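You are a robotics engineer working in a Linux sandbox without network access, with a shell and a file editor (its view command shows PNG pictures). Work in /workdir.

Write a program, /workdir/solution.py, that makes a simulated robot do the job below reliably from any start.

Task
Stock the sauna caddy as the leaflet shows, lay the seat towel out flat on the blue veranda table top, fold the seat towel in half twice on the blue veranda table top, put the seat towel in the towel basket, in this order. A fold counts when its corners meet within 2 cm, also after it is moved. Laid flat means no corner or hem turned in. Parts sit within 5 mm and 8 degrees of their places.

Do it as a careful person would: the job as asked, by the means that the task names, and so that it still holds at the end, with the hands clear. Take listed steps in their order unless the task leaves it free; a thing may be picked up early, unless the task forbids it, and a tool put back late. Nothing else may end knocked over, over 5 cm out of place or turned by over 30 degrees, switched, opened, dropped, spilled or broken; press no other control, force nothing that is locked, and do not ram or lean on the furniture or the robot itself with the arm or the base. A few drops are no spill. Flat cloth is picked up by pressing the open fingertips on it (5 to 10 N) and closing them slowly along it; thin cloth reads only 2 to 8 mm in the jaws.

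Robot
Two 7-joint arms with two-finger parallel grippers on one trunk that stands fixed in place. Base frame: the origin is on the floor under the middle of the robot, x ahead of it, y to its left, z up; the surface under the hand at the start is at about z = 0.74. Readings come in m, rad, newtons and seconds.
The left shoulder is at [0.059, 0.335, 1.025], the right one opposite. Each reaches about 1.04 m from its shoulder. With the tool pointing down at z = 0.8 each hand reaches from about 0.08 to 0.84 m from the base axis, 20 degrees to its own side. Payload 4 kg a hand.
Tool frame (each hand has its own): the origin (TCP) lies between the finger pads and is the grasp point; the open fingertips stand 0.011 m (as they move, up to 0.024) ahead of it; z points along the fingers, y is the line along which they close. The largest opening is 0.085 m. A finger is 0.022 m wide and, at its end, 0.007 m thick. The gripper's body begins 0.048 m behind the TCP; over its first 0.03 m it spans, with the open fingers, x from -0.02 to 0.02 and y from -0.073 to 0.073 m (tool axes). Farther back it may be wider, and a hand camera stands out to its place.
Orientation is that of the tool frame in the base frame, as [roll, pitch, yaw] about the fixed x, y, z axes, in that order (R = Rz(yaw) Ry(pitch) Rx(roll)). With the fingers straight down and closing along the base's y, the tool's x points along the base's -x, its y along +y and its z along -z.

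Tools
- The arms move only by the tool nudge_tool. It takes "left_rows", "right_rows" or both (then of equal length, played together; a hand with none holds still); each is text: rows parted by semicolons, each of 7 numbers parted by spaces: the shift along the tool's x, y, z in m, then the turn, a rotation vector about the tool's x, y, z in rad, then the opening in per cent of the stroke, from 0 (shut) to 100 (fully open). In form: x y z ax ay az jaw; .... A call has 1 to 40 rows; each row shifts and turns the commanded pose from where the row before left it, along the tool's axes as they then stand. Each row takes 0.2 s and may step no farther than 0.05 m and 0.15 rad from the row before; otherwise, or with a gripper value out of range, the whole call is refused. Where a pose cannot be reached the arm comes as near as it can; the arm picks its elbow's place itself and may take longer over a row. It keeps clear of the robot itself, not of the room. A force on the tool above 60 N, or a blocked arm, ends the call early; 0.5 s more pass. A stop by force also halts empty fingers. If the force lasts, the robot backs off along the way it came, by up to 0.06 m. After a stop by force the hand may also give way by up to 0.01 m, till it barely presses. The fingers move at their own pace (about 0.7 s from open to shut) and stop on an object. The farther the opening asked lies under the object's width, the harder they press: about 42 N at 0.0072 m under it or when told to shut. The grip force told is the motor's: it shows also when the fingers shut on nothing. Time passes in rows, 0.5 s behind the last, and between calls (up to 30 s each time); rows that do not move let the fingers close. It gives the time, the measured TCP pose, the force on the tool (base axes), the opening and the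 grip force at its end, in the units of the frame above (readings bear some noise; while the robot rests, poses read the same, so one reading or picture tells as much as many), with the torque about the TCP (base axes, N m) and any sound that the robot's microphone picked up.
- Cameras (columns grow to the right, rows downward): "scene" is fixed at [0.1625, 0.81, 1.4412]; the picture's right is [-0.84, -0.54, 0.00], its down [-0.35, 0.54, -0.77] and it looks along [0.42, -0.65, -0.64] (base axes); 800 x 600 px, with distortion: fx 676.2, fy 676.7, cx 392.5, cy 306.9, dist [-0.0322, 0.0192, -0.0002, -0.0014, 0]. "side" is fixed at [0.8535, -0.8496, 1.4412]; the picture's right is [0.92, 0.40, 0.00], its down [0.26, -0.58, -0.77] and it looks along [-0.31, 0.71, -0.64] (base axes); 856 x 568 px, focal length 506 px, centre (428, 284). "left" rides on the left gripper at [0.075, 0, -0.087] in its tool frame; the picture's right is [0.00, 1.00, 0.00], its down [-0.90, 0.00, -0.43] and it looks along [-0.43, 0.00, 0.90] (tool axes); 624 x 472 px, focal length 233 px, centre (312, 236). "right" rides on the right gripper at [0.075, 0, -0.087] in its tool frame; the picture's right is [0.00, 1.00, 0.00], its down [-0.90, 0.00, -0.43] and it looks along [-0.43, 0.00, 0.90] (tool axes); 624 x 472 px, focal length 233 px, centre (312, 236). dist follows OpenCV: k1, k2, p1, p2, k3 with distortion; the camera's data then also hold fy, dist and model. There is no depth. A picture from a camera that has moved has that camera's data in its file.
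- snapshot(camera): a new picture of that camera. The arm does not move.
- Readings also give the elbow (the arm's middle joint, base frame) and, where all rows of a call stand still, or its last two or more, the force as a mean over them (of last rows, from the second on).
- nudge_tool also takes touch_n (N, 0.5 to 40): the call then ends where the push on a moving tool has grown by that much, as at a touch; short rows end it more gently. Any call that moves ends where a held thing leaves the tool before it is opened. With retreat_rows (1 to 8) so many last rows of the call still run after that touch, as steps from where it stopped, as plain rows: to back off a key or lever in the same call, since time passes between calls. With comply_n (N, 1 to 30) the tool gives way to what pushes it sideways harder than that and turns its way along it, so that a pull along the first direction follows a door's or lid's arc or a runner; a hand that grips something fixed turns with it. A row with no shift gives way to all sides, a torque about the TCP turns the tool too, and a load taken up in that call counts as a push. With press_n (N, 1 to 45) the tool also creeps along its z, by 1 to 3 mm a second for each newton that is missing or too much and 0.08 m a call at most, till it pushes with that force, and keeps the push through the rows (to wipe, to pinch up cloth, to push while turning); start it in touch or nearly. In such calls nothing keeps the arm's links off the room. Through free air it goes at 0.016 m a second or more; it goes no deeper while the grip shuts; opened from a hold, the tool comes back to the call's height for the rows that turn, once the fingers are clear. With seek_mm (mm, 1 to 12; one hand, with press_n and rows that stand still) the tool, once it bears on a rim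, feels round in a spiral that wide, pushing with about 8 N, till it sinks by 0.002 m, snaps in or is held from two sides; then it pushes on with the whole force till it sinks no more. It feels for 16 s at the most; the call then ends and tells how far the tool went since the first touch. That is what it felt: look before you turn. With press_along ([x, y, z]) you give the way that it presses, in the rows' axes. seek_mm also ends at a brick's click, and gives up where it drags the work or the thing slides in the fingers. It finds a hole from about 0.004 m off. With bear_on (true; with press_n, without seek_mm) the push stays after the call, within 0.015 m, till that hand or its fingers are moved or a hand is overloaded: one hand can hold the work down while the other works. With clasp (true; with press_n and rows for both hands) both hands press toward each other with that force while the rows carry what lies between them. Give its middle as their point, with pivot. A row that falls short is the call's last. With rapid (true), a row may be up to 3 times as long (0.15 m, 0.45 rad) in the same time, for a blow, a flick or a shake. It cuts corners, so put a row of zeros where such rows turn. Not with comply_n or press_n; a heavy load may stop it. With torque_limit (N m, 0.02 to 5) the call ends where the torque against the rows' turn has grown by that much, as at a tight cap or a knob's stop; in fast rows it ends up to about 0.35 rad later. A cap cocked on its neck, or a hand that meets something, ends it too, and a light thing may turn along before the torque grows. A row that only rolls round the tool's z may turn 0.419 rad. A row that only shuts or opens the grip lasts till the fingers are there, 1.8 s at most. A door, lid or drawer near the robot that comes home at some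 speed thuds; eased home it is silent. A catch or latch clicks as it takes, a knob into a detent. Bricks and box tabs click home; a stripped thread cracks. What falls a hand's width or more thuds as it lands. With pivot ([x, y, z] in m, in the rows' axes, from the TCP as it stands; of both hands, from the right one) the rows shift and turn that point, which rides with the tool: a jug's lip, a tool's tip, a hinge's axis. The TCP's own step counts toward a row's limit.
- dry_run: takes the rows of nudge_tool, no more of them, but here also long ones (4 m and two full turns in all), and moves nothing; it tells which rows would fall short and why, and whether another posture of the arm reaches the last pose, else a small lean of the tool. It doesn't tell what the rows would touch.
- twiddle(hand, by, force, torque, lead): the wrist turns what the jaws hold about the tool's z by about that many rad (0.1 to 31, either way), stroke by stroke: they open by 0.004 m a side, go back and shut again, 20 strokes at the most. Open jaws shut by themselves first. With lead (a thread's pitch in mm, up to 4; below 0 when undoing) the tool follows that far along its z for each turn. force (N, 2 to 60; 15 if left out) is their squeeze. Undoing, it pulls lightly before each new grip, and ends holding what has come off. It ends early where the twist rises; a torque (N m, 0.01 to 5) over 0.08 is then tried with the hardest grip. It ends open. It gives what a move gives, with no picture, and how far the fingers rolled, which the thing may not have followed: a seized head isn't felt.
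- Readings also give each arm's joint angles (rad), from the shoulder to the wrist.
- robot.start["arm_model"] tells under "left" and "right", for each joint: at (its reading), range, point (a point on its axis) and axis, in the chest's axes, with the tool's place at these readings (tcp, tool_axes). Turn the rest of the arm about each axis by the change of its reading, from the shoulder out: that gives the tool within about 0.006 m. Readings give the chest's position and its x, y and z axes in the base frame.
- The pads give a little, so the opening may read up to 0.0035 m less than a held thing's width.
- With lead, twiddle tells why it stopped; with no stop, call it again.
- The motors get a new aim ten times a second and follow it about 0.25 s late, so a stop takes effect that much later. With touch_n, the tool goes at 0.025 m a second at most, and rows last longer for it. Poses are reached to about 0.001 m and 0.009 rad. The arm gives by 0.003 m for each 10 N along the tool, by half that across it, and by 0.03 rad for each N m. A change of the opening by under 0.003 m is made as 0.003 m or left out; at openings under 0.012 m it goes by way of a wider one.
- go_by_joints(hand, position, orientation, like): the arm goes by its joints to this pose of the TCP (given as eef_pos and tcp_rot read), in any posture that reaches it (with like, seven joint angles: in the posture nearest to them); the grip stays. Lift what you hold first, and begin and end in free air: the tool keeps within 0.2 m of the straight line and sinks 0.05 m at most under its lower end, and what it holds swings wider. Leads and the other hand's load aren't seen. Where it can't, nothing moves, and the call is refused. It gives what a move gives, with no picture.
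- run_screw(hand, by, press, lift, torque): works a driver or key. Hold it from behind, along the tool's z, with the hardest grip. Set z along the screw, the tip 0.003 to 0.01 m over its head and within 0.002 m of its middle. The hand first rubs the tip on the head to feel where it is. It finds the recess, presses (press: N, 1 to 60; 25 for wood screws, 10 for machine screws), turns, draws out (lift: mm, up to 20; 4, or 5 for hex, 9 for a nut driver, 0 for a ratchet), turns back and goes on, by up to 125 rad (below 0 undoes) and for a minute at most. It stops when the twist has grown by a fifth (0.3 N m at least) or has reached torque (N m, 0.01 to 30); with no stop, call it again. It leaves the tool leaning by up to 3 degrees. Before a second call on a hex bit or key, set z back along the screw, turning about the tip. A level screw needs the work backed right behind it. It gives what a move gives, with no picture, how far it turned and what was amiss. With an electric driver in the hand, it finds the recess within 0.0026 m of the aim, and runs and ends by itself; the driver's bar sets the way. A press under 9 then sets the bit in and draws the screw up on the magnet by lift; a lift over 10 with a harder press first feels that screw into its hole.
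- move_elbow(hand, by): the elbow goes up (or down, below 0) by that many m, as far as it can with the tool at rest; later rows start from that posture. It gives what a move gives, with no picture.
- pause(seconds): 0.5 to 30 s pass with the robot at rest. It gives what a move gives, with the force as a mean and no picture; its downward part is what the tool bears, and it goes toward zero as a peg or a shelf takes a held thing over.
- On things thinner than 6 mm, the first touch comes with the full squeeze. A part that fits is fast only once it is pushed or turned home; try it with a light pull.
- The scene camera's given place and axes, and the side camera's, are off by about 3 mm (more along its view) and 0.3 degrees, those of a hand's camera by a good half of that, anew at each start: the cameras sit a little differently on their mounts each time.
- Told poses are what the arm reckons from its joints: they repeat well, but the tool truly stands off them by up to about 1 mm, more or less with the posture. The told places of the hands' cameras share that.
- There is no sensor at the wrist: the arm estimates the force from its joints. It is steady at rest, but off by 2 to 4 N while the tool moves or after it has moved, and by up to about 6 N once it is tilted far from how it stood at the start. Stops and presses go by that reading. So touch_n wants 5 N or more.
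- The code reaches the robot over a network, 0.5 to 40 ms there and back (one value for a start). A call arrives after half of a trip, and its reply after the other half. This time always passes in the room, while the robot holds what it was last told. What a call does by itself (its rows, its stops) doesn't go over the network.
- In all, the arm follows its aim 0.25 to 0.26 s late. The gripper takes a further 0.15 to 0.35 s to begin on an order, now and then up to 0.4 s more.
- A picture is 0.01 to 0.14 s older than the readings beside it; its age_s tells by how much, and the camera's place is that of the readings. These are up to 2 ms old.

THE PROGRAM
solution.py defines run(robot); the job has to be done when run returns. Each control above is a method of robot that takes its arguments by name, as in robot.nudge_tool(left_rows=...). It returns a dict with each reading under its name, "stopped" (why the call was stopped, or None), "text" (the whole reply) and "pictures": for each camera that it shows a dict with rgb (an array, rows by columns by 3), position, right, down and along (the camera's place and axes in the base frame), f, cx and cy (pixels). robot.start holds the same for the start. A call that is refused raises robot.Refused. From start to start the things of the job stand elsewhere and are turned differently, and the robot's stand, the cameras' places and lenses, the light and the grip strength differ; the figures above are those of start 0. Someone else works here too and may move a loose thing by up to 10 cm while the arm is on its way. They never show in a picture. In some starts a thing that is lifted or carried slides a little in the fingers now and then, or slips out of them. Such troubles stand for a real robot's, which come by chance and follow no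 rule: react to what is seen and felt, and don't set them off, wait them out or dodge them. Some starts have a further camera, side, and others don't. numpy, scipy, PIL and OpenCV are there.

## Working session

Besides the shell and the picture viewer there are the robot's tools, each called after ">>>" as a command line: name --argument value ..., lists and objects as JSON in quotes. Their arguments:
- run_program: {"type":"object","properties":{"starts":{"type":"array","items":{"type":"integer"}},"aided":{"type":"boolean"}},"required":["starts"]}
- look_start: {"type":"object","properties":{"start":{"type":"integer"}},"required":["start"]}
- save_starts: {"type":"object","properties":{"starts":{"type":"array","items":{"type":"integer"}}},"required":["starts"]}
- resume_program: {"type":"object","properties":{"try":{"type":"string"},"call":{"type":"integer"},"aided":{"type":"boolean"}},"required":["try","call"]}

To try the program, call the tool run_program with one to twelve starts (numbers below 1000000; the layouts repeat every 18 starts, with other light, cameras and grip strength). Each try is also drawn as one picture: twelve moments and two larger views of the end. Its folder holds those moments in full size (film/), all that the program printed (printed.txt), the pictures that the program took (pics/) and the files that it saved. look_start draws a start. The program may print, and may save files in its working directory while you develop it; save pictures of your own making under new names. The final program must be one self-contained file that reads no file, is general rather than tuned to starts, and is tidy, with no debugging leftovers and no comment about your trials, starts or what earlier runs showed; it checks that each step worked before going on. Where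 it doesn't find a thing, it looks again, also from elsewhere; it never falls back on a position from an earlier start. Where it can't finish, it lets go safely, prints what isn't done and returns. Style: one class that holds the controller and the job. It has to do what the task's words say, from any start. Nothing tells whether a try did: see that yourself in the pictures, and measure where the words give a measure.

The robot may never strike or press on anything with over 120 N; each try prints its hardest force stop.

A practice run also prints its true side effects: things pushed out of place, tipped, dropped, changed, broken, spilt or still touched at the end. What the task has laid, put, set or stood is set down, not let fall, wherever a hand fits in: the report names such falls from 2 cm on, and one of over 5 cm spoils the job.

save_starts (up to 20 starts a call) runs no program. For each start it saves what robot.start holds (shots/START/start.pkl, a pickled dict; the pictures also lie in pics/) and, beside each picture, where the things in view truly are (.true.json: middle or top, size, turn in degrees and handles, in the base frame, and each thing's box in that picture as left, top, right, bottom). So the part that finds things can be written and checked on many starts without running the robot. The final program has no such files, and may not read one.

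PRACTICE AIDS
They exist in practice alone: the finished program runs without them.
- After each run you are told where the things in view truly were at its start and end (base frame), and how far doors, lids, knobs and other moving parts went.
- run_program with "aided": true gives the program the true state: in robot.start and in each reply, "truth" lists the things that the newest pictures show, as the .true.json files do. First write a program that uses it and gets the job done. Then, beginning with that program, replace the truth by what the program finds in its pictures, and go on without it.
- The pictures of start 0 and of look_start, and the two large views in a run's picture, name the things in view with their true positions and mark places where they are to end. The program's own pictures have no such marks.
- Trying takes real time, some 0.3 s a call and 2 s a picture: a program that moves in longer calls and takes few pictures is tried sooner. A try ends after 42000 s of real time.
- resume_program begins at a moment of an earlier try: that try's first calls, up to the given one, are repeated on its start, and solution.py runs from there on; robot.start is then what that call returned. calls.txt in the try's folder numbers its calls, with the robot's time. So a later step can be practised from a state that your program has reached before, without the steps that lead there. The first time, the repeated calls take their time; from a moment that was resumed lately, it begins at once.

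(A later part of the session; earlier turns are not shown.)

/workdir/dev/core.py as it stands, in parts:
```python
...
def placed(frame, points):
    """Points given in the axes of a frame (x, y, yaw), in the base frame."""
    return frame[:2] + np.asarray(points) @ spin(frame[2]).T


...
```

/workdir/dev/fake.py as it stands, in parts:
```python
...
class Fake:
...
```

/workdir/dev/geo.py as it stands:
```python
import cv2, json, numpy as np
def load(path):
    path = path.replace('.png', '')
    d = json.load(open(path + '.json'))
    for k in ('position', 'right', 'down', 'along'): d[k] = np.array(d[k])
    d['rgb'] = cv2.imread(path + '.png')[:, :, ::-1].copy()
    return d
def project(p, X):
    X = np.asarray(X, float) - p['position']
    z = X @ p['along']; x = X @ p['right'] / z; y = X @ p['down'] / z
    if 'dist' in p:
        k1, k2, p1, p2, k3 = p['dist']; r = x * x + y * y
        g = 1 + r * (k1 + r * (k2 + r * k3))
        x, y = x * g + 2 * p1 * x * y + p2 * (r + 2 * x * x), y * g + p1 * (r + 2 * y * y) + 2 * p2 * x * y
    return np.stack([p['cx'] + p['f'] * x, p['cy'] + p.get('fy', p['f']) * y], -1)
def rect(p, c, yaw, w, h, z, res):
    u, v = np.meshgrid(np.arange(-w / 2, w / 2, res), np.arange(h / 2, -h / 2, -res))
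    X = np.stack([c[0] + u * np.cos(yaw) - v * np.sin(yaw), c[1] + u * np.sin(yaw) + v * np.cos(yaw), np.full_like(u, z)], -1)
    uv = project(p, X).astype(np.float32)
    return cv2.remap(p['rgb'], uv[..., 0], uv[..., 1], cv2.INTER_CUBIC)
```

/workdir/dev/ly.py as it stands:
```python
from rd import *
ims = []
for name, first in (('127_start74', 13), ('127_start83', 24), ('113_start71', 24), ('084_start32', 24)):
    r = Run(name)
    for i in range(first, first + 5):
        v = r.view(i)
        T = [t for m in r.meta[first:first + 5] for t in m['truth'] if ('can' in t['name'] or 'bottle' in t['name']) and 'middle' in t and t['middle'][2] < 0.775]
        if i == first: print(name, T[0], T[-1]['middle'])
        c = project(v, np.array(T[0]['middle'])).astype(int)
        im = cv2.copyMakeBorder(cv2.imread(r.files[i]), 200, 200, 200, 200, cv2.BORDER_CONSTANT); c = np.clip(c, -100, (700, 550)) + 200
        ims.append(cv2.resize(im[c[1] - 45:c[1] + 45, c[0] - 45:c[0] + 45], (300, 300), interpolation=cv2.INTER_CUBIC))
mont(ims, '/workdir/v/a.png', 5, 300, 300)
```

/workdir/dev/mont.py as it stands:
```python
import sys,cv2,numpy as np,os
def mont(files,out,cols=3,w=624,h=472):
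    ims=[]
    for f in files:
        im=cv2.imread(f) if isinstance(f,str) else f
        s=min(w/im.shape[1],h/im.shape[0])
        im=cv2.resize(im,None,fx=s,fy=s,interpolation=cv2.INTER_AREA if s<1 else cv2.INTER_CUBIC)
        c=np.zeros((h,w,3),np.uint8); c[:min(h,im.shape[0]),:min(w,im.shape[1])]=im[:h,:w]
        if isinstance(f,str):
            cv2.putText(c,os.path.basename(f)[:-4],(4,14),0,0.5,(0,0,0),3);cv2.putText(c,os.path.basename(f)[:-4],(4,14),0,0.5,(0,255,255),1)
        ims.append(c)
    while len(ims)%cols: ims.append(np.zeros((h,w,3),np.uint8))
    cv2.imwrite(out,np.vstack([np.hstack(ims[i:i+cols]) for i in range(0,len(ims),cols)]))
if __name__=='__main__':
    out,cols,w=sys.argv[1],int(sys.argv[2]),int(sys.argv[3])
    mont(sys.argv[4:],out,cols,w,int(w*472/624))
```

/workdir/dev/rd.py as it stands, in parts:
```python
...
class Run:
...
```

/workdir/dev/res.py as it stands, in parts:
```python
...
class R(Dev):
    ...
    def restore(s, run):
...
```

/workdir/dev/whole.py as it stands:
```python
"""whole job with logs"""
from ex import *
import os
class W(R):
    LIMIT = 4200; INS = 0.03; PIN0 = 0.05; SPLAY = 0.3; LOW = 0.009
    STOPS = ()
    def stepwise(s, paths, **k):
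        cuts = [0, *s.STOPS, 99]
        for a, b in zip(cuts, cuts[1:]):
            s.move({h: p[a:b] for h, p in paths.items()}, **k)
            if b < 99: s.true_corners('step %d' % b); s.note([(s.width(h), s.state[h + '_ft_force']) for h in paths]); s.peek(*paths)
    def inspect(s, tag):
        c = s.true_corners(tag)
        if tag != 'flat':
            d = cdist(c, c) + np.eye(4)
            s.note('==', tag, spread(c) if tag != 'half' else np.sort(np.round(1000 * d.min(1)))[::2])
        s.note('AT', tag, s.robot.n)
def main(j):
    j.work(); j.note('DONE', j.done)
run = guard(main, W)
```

```bash
cd /workdir/dev && python3 -c "
from rd import *
r = Run('127_start74')
for t in r.meta[15]['truth']: print(t)
"
```

```text
{'name': 'sauna caddy', 'centre': [0.458, 0.451, 0.751], 'size': [0.144, 0.32, 0.022], 'yaw': -72.0, 'tilt': 0, 'foot_top_z': [0.74, 0.762]}
{'name': 'brown scent bottle', 'centre': [0.56, 0.113, 0.785], 'size': [0.034, 0.034, 0.09], 'yaw': 12.0, 'tilt': 0, 'foot_top_z': [0.74, 0.83]}
{'name': 'green scent bottle', 'centre': [0.623, 0.136, 0.785], 'size': [0.034, 0.034, 0.09], 'yaw': -70.0, 'tilt': 0, 'foot_top_z': [0.74, 0.83]}
{'name': 'grey scent bottle', 'centre': [0.398, 0.045, 0.785], 'size': [0.034, 0.034, 0.09], 'yaw': -65.0, 'tilt': 0, 'foot_top_z': [0.74, 0.83]}
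{'name': 'foot balm pot', 'centre': [0.278, 0.171, 0.766], 'size': [0.042, 0.042, 0.052], 'yaw': 80.0, 'tilt': 0, 'foot_top_z': [0.74, 0.792]}
{'name': 'round yellow soap', 'centre': [0.312, 0.008, 0.758], 'size': [0.046, 0.046, 0.036], 'yaw': 90.0, 'tilt': 0, 'foot_top_z': [0.74, 0.776]}
{'name': 'round bath brush', 'centre': [0.351, 0.141, 0.773], 'size': [0.048, 0.048, 0.066], 'yaw': 159.0, 'tilt': 0, 'foot_top_z': [0.74, 0.806]}
{'name': 'berry cordial can', 'centre': [0.562, 0.522, 0.794], 'size': [0.053, 0.053, 0.092], 'yaw': 37.0, 'tilt': 0, 'foot_top_z': [0.748, 0.84]}
{'name': 'berry cordial can', 'centre': [0.601, -0.017, 0.766], 'size': [0.053, 0.053, 0.092], 'yaw': -52.0, 'tilt': 91, 'foot_top_z': [0.738, 0.793]}
{'name': 'seat towel', 'centre': [0.396, -0.115, 0.759], 'corners': [[0.279, -0.126, 0.75], [0.357, -0.282, 0.752], [0.486, -0.107, 0.763], [0.422, 0.015, 0.752]], 'top_z': 0.802, 'own_corners': [[0.406, -0.01, 0.741], [0.461, -0.158, 0.741], [0.342, -0.231, 0.742], [0.297, -0.064, 0.756]], 'lies_open': 0.27}
{'name': 'blue veranda table top', 'top': [0.57, -0.05, 0.74], 'size': [1.39, 0.69], 'yaw': -90.0}
{'name': 'towel basket', 'top': [0.52, -0.409, 0.745], 'size': [0.215, 0.265], 'yaw': -95.0}
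{'name': 'towel basket', 'centre': [0.52, -0.409, 0.76], 'size': [0.225, 0.275, 0.04], 'yaw': -95.0, 'tilt': 0, 'foot_top_z': [0.74, 0.78]}
```

```bash
cd /workdir/dev && sed -i "s/if ('can' in t\['name'\] or 'bottle' in t\['name'\]) and 'middle' in t and t\['middle'\]\[2\] < 0.775/if t.get('tilt', 0) > 60/; s/'middle'/'centre'/g" ly.py && python3 ly.py; ls ../runs/009_start6 ../runs/011_start6
```

```text
127_start74 {'name': 'berry cordial can', 'centre': [0.601, -0.017, 0.766], 'size': [0.053, 0.053, 0.092], 'yaw': -52.0, 'tilt': 91, 'foot_top_z': [0.738, 0.793]} [0.601, -0.017, 0.766]
127_start83 {'name': 'berry cordial can', 'centre': [0.516, 0.194, 0.766], 'size': [0.053, 0.053, 0.092], 'yaw': 111.0, 'tilt': 91, 'foot_top_z': [0.729, 0.802]} [0.516, 0.194, 0.766]
113_start71 {'name': 'berry cordial can', 'centre': [0.7, 0.327, 0.766], 'size': [0.053, 0.053, 0.092], 'yaw': 41.0, 'tilt': 91, 'foot_top_z': [0.727, 0.804]} [0.7, 0.327, 0.766]
../runs/009_start6:
calls.txt
film.png
log.txt
printed.txt
solution.py
views.pkl

../runs/011_start6:
calls.txt
film.png
log.txt
printed.txt
solution.py
views.pklTraceback (most recent call last):
  File "/workdir/dev/ly.py", line 6, in <module>
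    v = r.view(i)
  File "/workdir/dev/rd.py", line 20, in view
    v = s.j.make_view(m['hand'], geo.load(s.files[i]), m['tool'], m['gap']); v['meta'] = m
                                          ~~~~~~~^^^
IndexError: list index out of range
```

```bash
cd /workdir/dev && ls ../runs/084_start32 ../runs/084_start32/pics | head -20; sed -i "s/, ('084_start32', 24)//" ly.py && python3 ly.py >/dev/null; df -h /workdir | tail -1; nproc
```

```text
../runs/084_start32:
calls.txt
film.png
log.txt
printed.txt
solution.py
views.pkl
/dev/vda        252G  3.9G   78G   5% /
2ls: cannot access '../runs/084_start32/pics': No such file or directory
```

View /workdir/v/a.png

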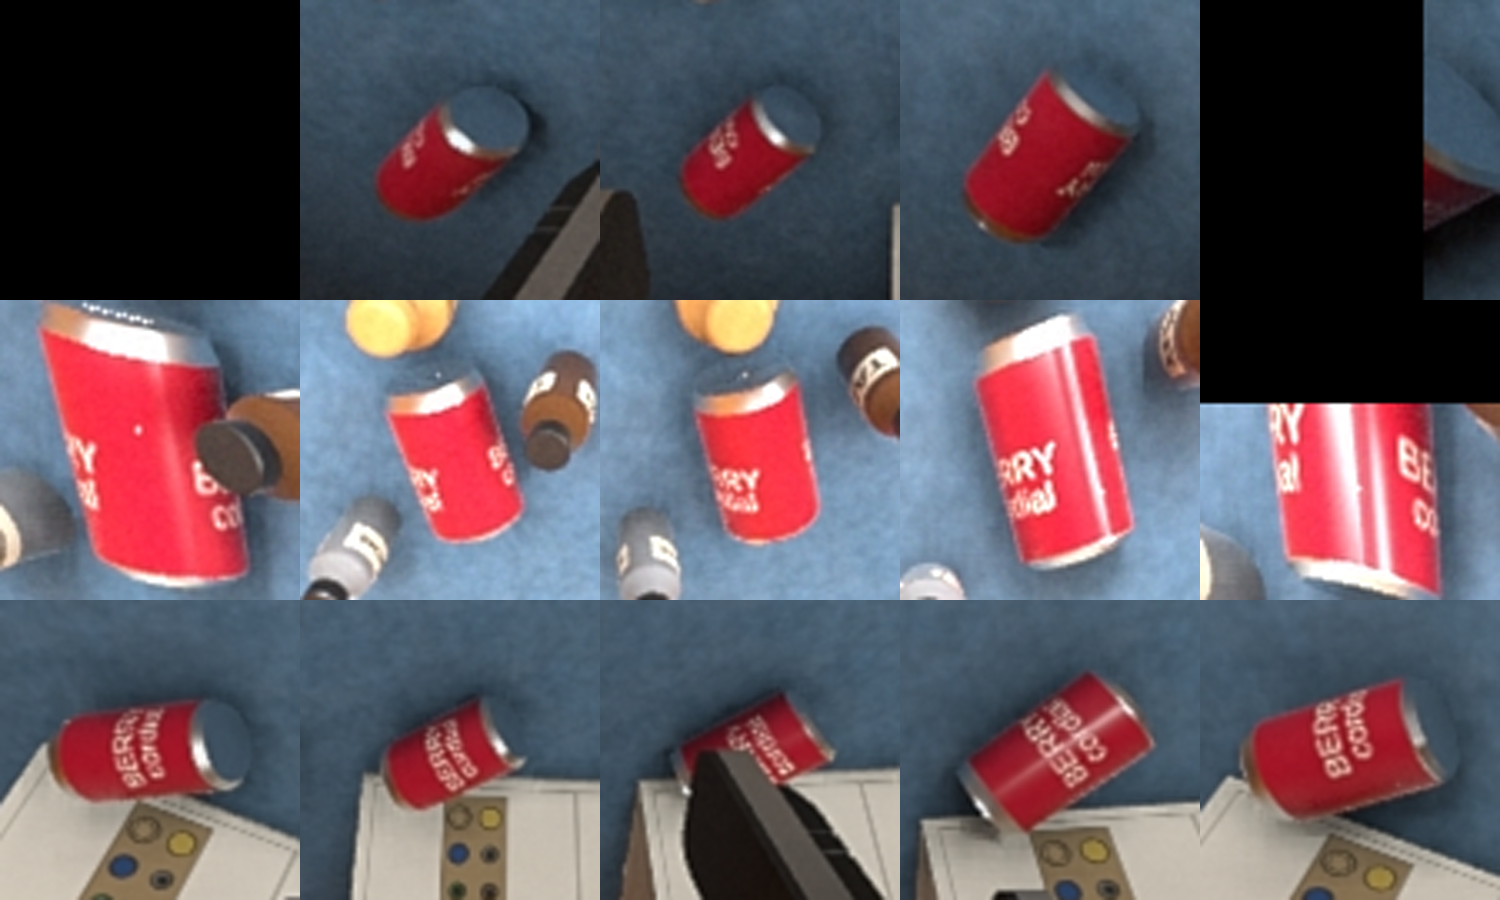

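```bash
cd /workdir && grep "found.*can\|hover" runs/113_start71/log.txt | cut -c1-170 | head -14; python3 - <<'E'
import glob, re, numpy as np, collections
D = collections.defaultdict(list); H = collections.defaultdict(list); A = []
for f in sorted(glob.glob('/workdir/runs/*/log.txt')):
    if int(f.split('/')[3][:3]) < 56: continue
    for l in open(f):
        m = re.search(r'v7 .*found ([a-z ]+) \[.*?\] (\S+) (\S+)', l)
        if m: D[m[1]].append((float(m[2]), float(m[3])))
        m = re.search(r'hover ([a-z ]+) \[.*\] (\S+)$', l)
        if m: H[m[1]].append(float(m[2]))
        m = re.search(r'after \[(.*)\] (\S+)$', l)
        if m: A.append((np.linalg.norm(np.array(m[1].split(), float)), float(m[2])))
for k, v in D.items(): print(k, len(v), np.percentile(v, (0, 5, 50), axis=0).T.round(3).tolist(), np.percentile(H[k], (0, 5, 50)))
print(np.percentile(A, (0, 1, 5, 50, 95, 99, 100), axis=0).T)
E
```

```text
[18 v7 t42 r93] found first can [0.6565 0.3528] 0.55 0.237
[18 v7 t42 r93] found second can [0.5678 0.2458] 0.52 0.218
[20 v8 t57 r108] hover first can [0.657 0.353 0.81  3.665 0.    0.    0.069] [-0.2  0.   0. ] 0.57
[38 v13 t89 r150] found first can [0.568  0.2458] 0.52 0.214
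[40 v14 t104 r160] hover first can [0.568 0.246 0.81  0.524 0.    0.    0.069] [ 0.  -0.2  0. ] 0.49
[65 v22 t134 r203] found second can [0.3493 0.0183] 0.32 0.037
[67 v23 t149 r214] hover second can [0.349 0.018 0.81  0.393 0.    0.    0.069] [6.  2.3 0. ] 0.36
soap 60 [[0.62, 0.66, 0.715], [0.241, 0.31, 0.418]] [0.65 0.66 0.7 ]
first can 60 [[0.52, 0.52, 0.58], [0.184, 0.199, 0.255]] [0.06   0.4325 0.52  ]
second can 60 [[0.46, 0.499, 0.56], [0.129, 0.163, 0.233]] [0.36  0.448 0.53 ]
balm pot 60 [[0.48, 0.49, 0.53], [0.107, 0.145, 0.194]] [0.4  0.41 0.51]
grey bottle 60 [[0.42, 0.44, 0.5], [0.122, 0.131, 0.192]] [0.38   0.3885 0.46  ]
brush 60 [[0.45, 0.48, 0.51], [0.092, 0.158, 0.219]] [0.4    0.4475 0.49  ]
green bottle 60 [[0.39, 0.449, 0.5], [0.11, 0.143, 0.2]] [0.36   0.3675 0.425 ]
brown bottle 60 [[0.41, 0.449, 0.5], [0.13, 0.135, 0.182]] [0.33 0.37 0.44]
[[0.         0.         0.2        1.0198039  2.22664339 2.74902316
  3.75366488]
 [0.34       0.37       0.4        0.51       0.65       0.68
  0.72      ]]
```

```bash
cd /workdir/dev && cat edl.py ft.py; cat all.txt; grep -n "fold\|turn\|half\|front\|leaflet\|site" ../runs/127_start88/log.txt | cut -c1-170 | head -20
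```

```text
s=open('/workdir/dev/core.py').read()
def rep(a,b,n=1):
    global s
    assert s.count(a)>=1,a
    assert n is None or s.count(a)==n,(a,s.count(a))
    s=s.replace(a,b)
def cut(a,b,new):
    global s
    i=s.index(a); j=s.index(b,i); s=s[:i]+new+s[j:]
def save():
    compile(s,'core','exec'); open('/workdir/dev/core.py','w').write(s)
"""fake run of the folds"""
from fake import *
from whole import W
import core
os.chdir('/tmp')
for run in sys.argv[1:]:
  for turn in (0,):
    j=W(Fake()); j.restore(run); j.TURN=turn
    j.true_corners=lambda *a:0; j.peek=lambda *a:0; j.see_towel=lambda *a:None; j.inspect=lambda t:0; j.follow_basket=lambda:0; j.look=lambda h:None; core.sight_corner=lambda v,c,*a:c
    f=round(j.front,3); y=min(j.site[1],.085); Y=-.6*(f-.225)*(j.leaflet[1]<.35)
    shapes=iter([np.array([f+.2325,y])+SQUARE*(.165,.43), np.array([f+.227,Y])+SQUARE*HALF, np.array([f+.3075,Y])+SQUARE*QUARTER, np.array([f+.16,0])+SQUARE*QUARTER, None])
    j.lies_as=lambda *a:next(shapes)
    mv=j.move; L=[]
    def move(paths,**k):
        g=dict(j.goal); r=mv(paths,**k)
        for leg in zip(*paths.values()):
            n=dict(g,**dict(zip(paths,leg)))
            for t in (.5,1):
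                P=[Pose(*(np.array(g[h])*(1-t)+t*np.array(n[h]))) for h in SIDE]
                L.append((j.apart(*P),min(cdist([wrist(P[0])],forearm('right',P[1])).min(),cdist([wrist(P[1])],forearm('left',P[0])).min()),min(j.spare_reach(h,p) for h,p in zip(SIDE,P)),-max(np.linalg.norm(tool_axes(p)[:2,2]) for p in P),min(j.clearance(p,box_points(hand_boxes(p.gap),.015),j.obstacles(None)) if p.z<.85 and p.x>f+.07 else 1 for p in P)))
            g=n
        return r
    j.move=move; c=j.site+SQUARE*(0.33,0.43); out=[]
    for step in (j.fold_once,j.fold_again,j.stow):
        L.clear(); c=step(c); out+=[np.round(1000*np.min(L,0)).astype(int)]
    print(run,f,*out)
113_start54 113_start55 113_start56 113_start57 113_start58 113_start59 093_start42 093_start43 113_start62 113_start63 093_start46 113_start65 093_start48 113_start67 113_start68 093_start51 093_start52
1:[12 v4 t13 r42] leaflet [ 0.6628  0.2678 -0.0185] 0.64 caddy [0.4434 0.4612 1.586 ] 0.99
60:[143 v41 t211 r346] front 0.22300000000000011 basket [ 0.4573 -0.4127  0.114 ] 0.83
61:[143 v41 t211 r346] site [0.44 0.01] [-0.003   0.0005  0.0727 -0.006 ]
107:[240 v55 t434 r1410] STEP fold 1
121:[273 v66 t483 r1595] C half [[549, 229, 2], [549, -202, 6], [548, -206, 2], [548, 224, 0]] 0.749
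122:[273 v66 t483 r1595] == half [5. 6.]
123:[273 v66 t483 r1595] AT half 273
125:[273 v66 t483 r1595] STEP turn -0.0
130:[285 v67 t512 r1684] C half [[233, 85, 2], [659, 59, 2], [665, 55, 0], [238, 84, 0]] 0.767
131:[285 v67 t512 r1684] == half [5. 7.]
132:[285 v67 t512 r1684] AT half 285
133:[285 v67 t512 r1684] STEP fold 2
```

```bash
cd /workdir/dev && cat > lf.py <<'E'
from fake import *
from whole import W
os.chdir('/tmp')
for run in open('/workdir/dev/all.txt').read().split():
    j = W(Fake()); j.restore(run)
    print(run, round(j.front, 3), 'leaflet right foot', np.round(1000 * (placed(j.leaflet, (0, -0.21)) - (j.front, 0))), round(j.leaflet[2], 2), 'site', j.site.round(3),
          'basket ymax', round(placed(j.basket, SQUARE * BASKET[:2])[:, 1].max(), 3), 'caddy ymin', round(placed(j.caddy, SQUARE * CADDY_SIZE)[:, 1].min(), 3), j.basket.round(2))
E
python3 lf.py; python3 fs.py 127 2 | cut -c1-230; python3 fs.py 127 1 | cut -c1-230
```

```text
113_start54 0.373 leaflet right foot [442. 109.] -0.02 site [0.59 0.  ] basket ymax -0.305 caddy ymin 0.307 [ 0.59 -0.42 -0.01]
113_start55 0.322 leaflet right foot [489. -40.] 0.03 site [ 0.535 -0.06 ] basket ymax -0.322 caddy ymin 0.215 [ 0.62 -0.44  0.03]
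113_start56 0.223 leaflet right foot [452.  78.] 0.02 site [0.445 0.01 ] basket ymax -0.284 caddy ymin 0.333 [ 0.52 -0.41 -0.07]
113_start57 0.274 leaflet right foot [492. 280.] 0.17 site [0.495 0.13 ] basket ymax -0.163 caddy ymin 0.43 [ 0.46 -0.28 -0.  ]
113_start58 0.274 leaflet right foot [483. 176.] 0.03 site [0.5   0.045] basket ymax -0.231 caddy ymin 0.336 [ 0.49 -0.38 -0.29]
113_start59 0.322 leaflet right foot [475.  23.] 0.04 site [0.54  0.035] basket ymax -0.23 caddy ymin 0.314 [ 0.48 -0.35  0.06]
093_start42 0.226 leaflet right foot [450. 205.] 0.01 site [0.45 0.04] basket ymax -0.247 caddy ymin 0.375 [ 0.55 -0.38  0.16]
093_start43 0.226 leaflet right foot [476.  89.] 0.08 site [0.465 0.025] basket ymax -0.267 caddy ymin 0.323 [ 0.51 -0.39  0.05]
113_start62 0.277 leaflet right foot [413.  78.] -0.13 site [0.48  0.015] basket ymax -0.278 caddy ymin 0.353 [ 0.47 -0.42 -0.29]
113_start63 0.331 leaflet right foot [477. 118.] 0.02 site [0.57 0.03] basket ymax -0.226 caddy ymin 0.298 [ 0.51 -0.35 -0.06]
093_start46 0.271 leaflet right foot [448. 178.] -0.03 site [0.49  0.115] basket ymax -0.177 caddy ymin 0.459 [ 0.55 -0.29  0.01]
113_start65 0.274 leaflet right foot [444.  23.] -0.09 site [0.495 0.025] basket ymax -0.27 caddy ymin 0.356 [ 0.54 -0.43 -0.41]
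093_start48 0.226 leaflet right foot [459. 150.] 0.03 site [0.445 0.015] basket ymax -0.251 caddy ymin 0.293 [ 0.5  -0.39  0.22]
113_start67 0.277 leaflet right foot [468.  53.] 0.07 site [ 0.5   -0.025] basket ymax -0.277 caddy ymin 0.237 [ 0.44 -0.39 -0.01]
113_start68 0.274 leaflet right foot [472. 230.] 0.04 site [0.5  0.11] basket ymax -0.172 caddy ymin 0.406 [ 0.58 -0.29 -0.03]
093_start51 0.373 leaflet right foot [398.  26.] -0.09 site [ 0.565 -0.005] basket ymax -0.273 caddy ymin 0.273 [ 0.59 -0.4  -0.1 ]
093_start52 0.226 leaflet right foot [438.  57.] -0.03 site [0.445 0.01 ] basket ymax -0.285 caddy ymin 0.387 [ 0.46 -0.41  0.11]
72 375 -2 lean 1.0 w ['[35,51]'] near-aim [[-3,-2],[-3,-1]] over [20,20] z [-1,2] far-aim [[3,-8],[-2,-13]] drag [[-9,1],[-7,1]] lipz [30,44] swingdrag [[4,0],[4,0]] downz [32,48] ERR [[8,10,6],[30,6,8]]
73 325 0 lean 1.0 w ['[27,120]'] near-aim [[2,-5],[6,-1]] over [13,9] z [-3,-1] far-aim [[3,-4],[5,-15]] drag [[-2,0],[-3,1]] lipz [30,33] swingdrag [[1,-1],[0,0]] downz [31,33] ERR [[1,-12,12],[3,-10,14]]
75 275 -1 lean 1.0 w ['[23,23]'] near-aim [[5,-18],[-4,-7]] over [11,20] z [0,-1] far-aim [[-1,5],[8,-34]] drag [[0,0],[0,0]] lipz [21,34] swingdrag [[2,1],[1,-2]] downz [30,40] ERR [[-21,-14,4],[-7,-1,6]]
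77 325 0 lean 1.0 w ['[20,124]'] near-aim [[-4,-28],[2,2]] over [19,13] z [-1,0] far-aim [[4,-15],[-4,-14]] drag [[-2,0],[-2,0]] lipz [29,38] swingdrag [[1,1],[0,0]] downz [42,38] ERR [[2,-15,12],[0,21,2]]
78 225 1 lean 0.75 w ['[29,29]'] near-aim [[0,0],[1,-3]] over [14,13] z [5,6] far-aim [[4,1],[1,-3]] drag [[-4,-3],[-4,-3]] lipz [31,31] swingdrag [[-2,-1],[-2,0]] downz [33,33] ERR [[-6,6,3],[-2,6,1]]
80 275 -1 lean 0.0 w ['[23,23]'] near-aim [[2,-11],[-4,-1]] over [14,20] z [-1,-1] far-aim [[0,-1],[2,-4]] drag [[-3,-1],[-3,0]] lipz [30,39] swingdrag [[6,-3],[7,-2]] downz [36,44] ERR [[-4,-14,1],[8,-6,4]]
81 325 -3 lean 1.0 w ['[24,27]'] near-aim [[2,-4],[-2,1]] over [16,20] z [-2,-1] far-aim [[-2,-4],[4,-4]] drag [[-2,0],[-1,0]] lipz [28,37] swingdrag [[5,1],[3,0]] downz [29,37] ERR [[-4,-12,2],[6,-14,1]]
84 225 -2 lean 1.0 w ['[29,29]'] near-aim [[31,-25],[2,-4]] over [-14,15] z [10,0] far-aim [[4,-39],[8,-18]] drag [[-8,2],[-7,2]] lipz [12,29] swingdrag [[1,0],[0,1]] downz [22,30] ERR [[-27,6,4],[-15,37,-2]]
84 225 -2 lean 0.75 w ['[29,23]'] near-aim [[3,-1],[3,-10]] over [14,14] z [-1,9] far-aim [[3,-12],[2,-12]] drag [[-5,-2],[-5,-2]] lipz [30,30] swingdrag [[4,0],[4,-2]] downz [33,34] ERR [[-8,3,8],[-6,-1,2]]
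87 375 1 lean 0.0 w ['[24,65]'] near-aim [[-3,-2],[-4,-3]] over [17,18] z [0,2] far-aim [[-6,-1],[-5,-14]] drag [[-5,0],[-6,0]] lipz [30,44] swingdrag [[1,0],[4,2]] downz [33,48] ERR [[2,8,12],[20,2,2]]
88 225 -2 lean 0.0 w ['[35,81]'] near-aim [[0,-2],[-5,-2]] over [17,22] z [0,1] far-aim [[4,-9],[-1,-4]] drag [[-17,6],[-17,6]] lipz [20,29] swingdrag [[0,2],[0,2]] downz [23,32] ERR [[14,-12,18],[38,-10,10]]
72 375 -2 lean 1.0 w ['[19,19]'] near-aim [[0,-6],[-2,2]] over [15,17] z [-4,-3] far-aim [[-2,1],[3,0]] drag [[0,0],[0,0]] lipz [33,34] swingdrag [[11,-1],[1,1]] downz [31,28] ERR [[0,1,4],[4,-5,2]]
73 325 0 lean 1.0 w ['[21,105]'] near-aim [[8,-15],[3,0]] over [5,10] z [17,0] far-aim [[4,-2],[0,-3]] drag [[-2,0],[0,0]] lipz [27,38] swingdrag [[0,-5],[7,-3]] downz [25,36] ERR [[3,-3,2],[11,1,10]]
75 275 -1 lean 1.0 w ['[17,23]'] near-aim [[0,-2],[2,2]] over [14,12] z [0,3] far-aim [[3,0],[5,2]] drag [[-6,-4],[-19,-7]] lipz [32,17] swingdrag [[-6,3],[2,2]] downz [18,20] ERR [[10,9,0],[39,11,0]]
77 325 0 lean 1.0 w ['[20,20]'] near-aim [[0,-5],[0,0]] over [13,13] z [5,-7] far-aim [[-1,2],[3,6]] drag [[0,0],[-1,-1]] lipz [19,35] swingdrag [[-2,-4],[10,-2]] downz [15,30] ERR [[20,-6,-5],[-1,-9,9]]
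78 225 1 lean 1.0 w ['[21,21]'] near-aim [[4,-3],[2,0]] over [8,10] z [2,0] far-aim [[3,2],[5,-1]] drag [[-1,-1],[-2,-1]] lipz [37,37] swingdrag [[7,-1],[1,1]] downz [27,29] ERR [[-2,0,1],[4,-3,2]]
80 275 -1 lean 1.0 w ['[17,21]'] near-aim [[0,-11],[-2,2]] over [14,16] z [15,-1] far-aim [[2,0],[-5,4]] drag [[-8,1],[-6,1]] lipz [31,34] swingdrag [[-2,-2],[20,-5]] downz [24,30] ERR [[11,5,1],[3,1,2]]
81 325 -3 lean 0.75 w ['[20,20]'] near-aim [[0,-3],[2,7]] over [16,14] z [4,-3] far-aim [[-2,0],[2,2]] drag [[-1,0],[-1,0]] lipz [36,38] swingdrag [[9,-5],[11,-3]] downz [37,39] ERR [[5,4,1],[0,6,14]]
84 225 -2 lean 0.0 w ['[20,23]'] near-aim [[11,-16],[3,-1]] over [4,12] z [20,0] far-aim [[7,-7],[-3,-8]] drag [[-1,-6],[-20,-4]] lipz [2,18] swingdrag [[-5,-2],[16,1]] downz [1,17] ERR [[-20,-30,10],[-6,5,24]]
84 225 -2 lean 0.0 w ['[16,16]'] near-aim [[8,-3],[1,0]] over [7,14] z [6,-3] far-aim [[0,-5],[-5,2]] drag [[0,1],[0,0]] lipz [27,30] swingdrag [[8,-1],[7,-3]] downz [18,28] ERR [[-10,-1,11],[0,-1,7]]
87 375 1 lean 1.0 w ['[19,19]'] near-aim [[-1,-2],[1,2]] over [13,11] z [0,0] far-aim [[13,1],[-8,6]] drag [[-2,1],[-1,1]] lipz [40,29] swingdrag [[4,1],[5,-3]] downz [37,31] ERR [[1,0,2],[10,-1,6]]
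88 225 -2 lean 1.0 w ['[16,19]'] near-aim [[1,-4],[2,5]] over [14,13] z [0,-3] far-aim [[4,-2],[3,-6]] drag [[0,0],[-1,0]] lipz [33,36] swingdrag [[0,1],[3,0]] downz [23,30] ERR [[1,5,2],[1,4,4]]
```

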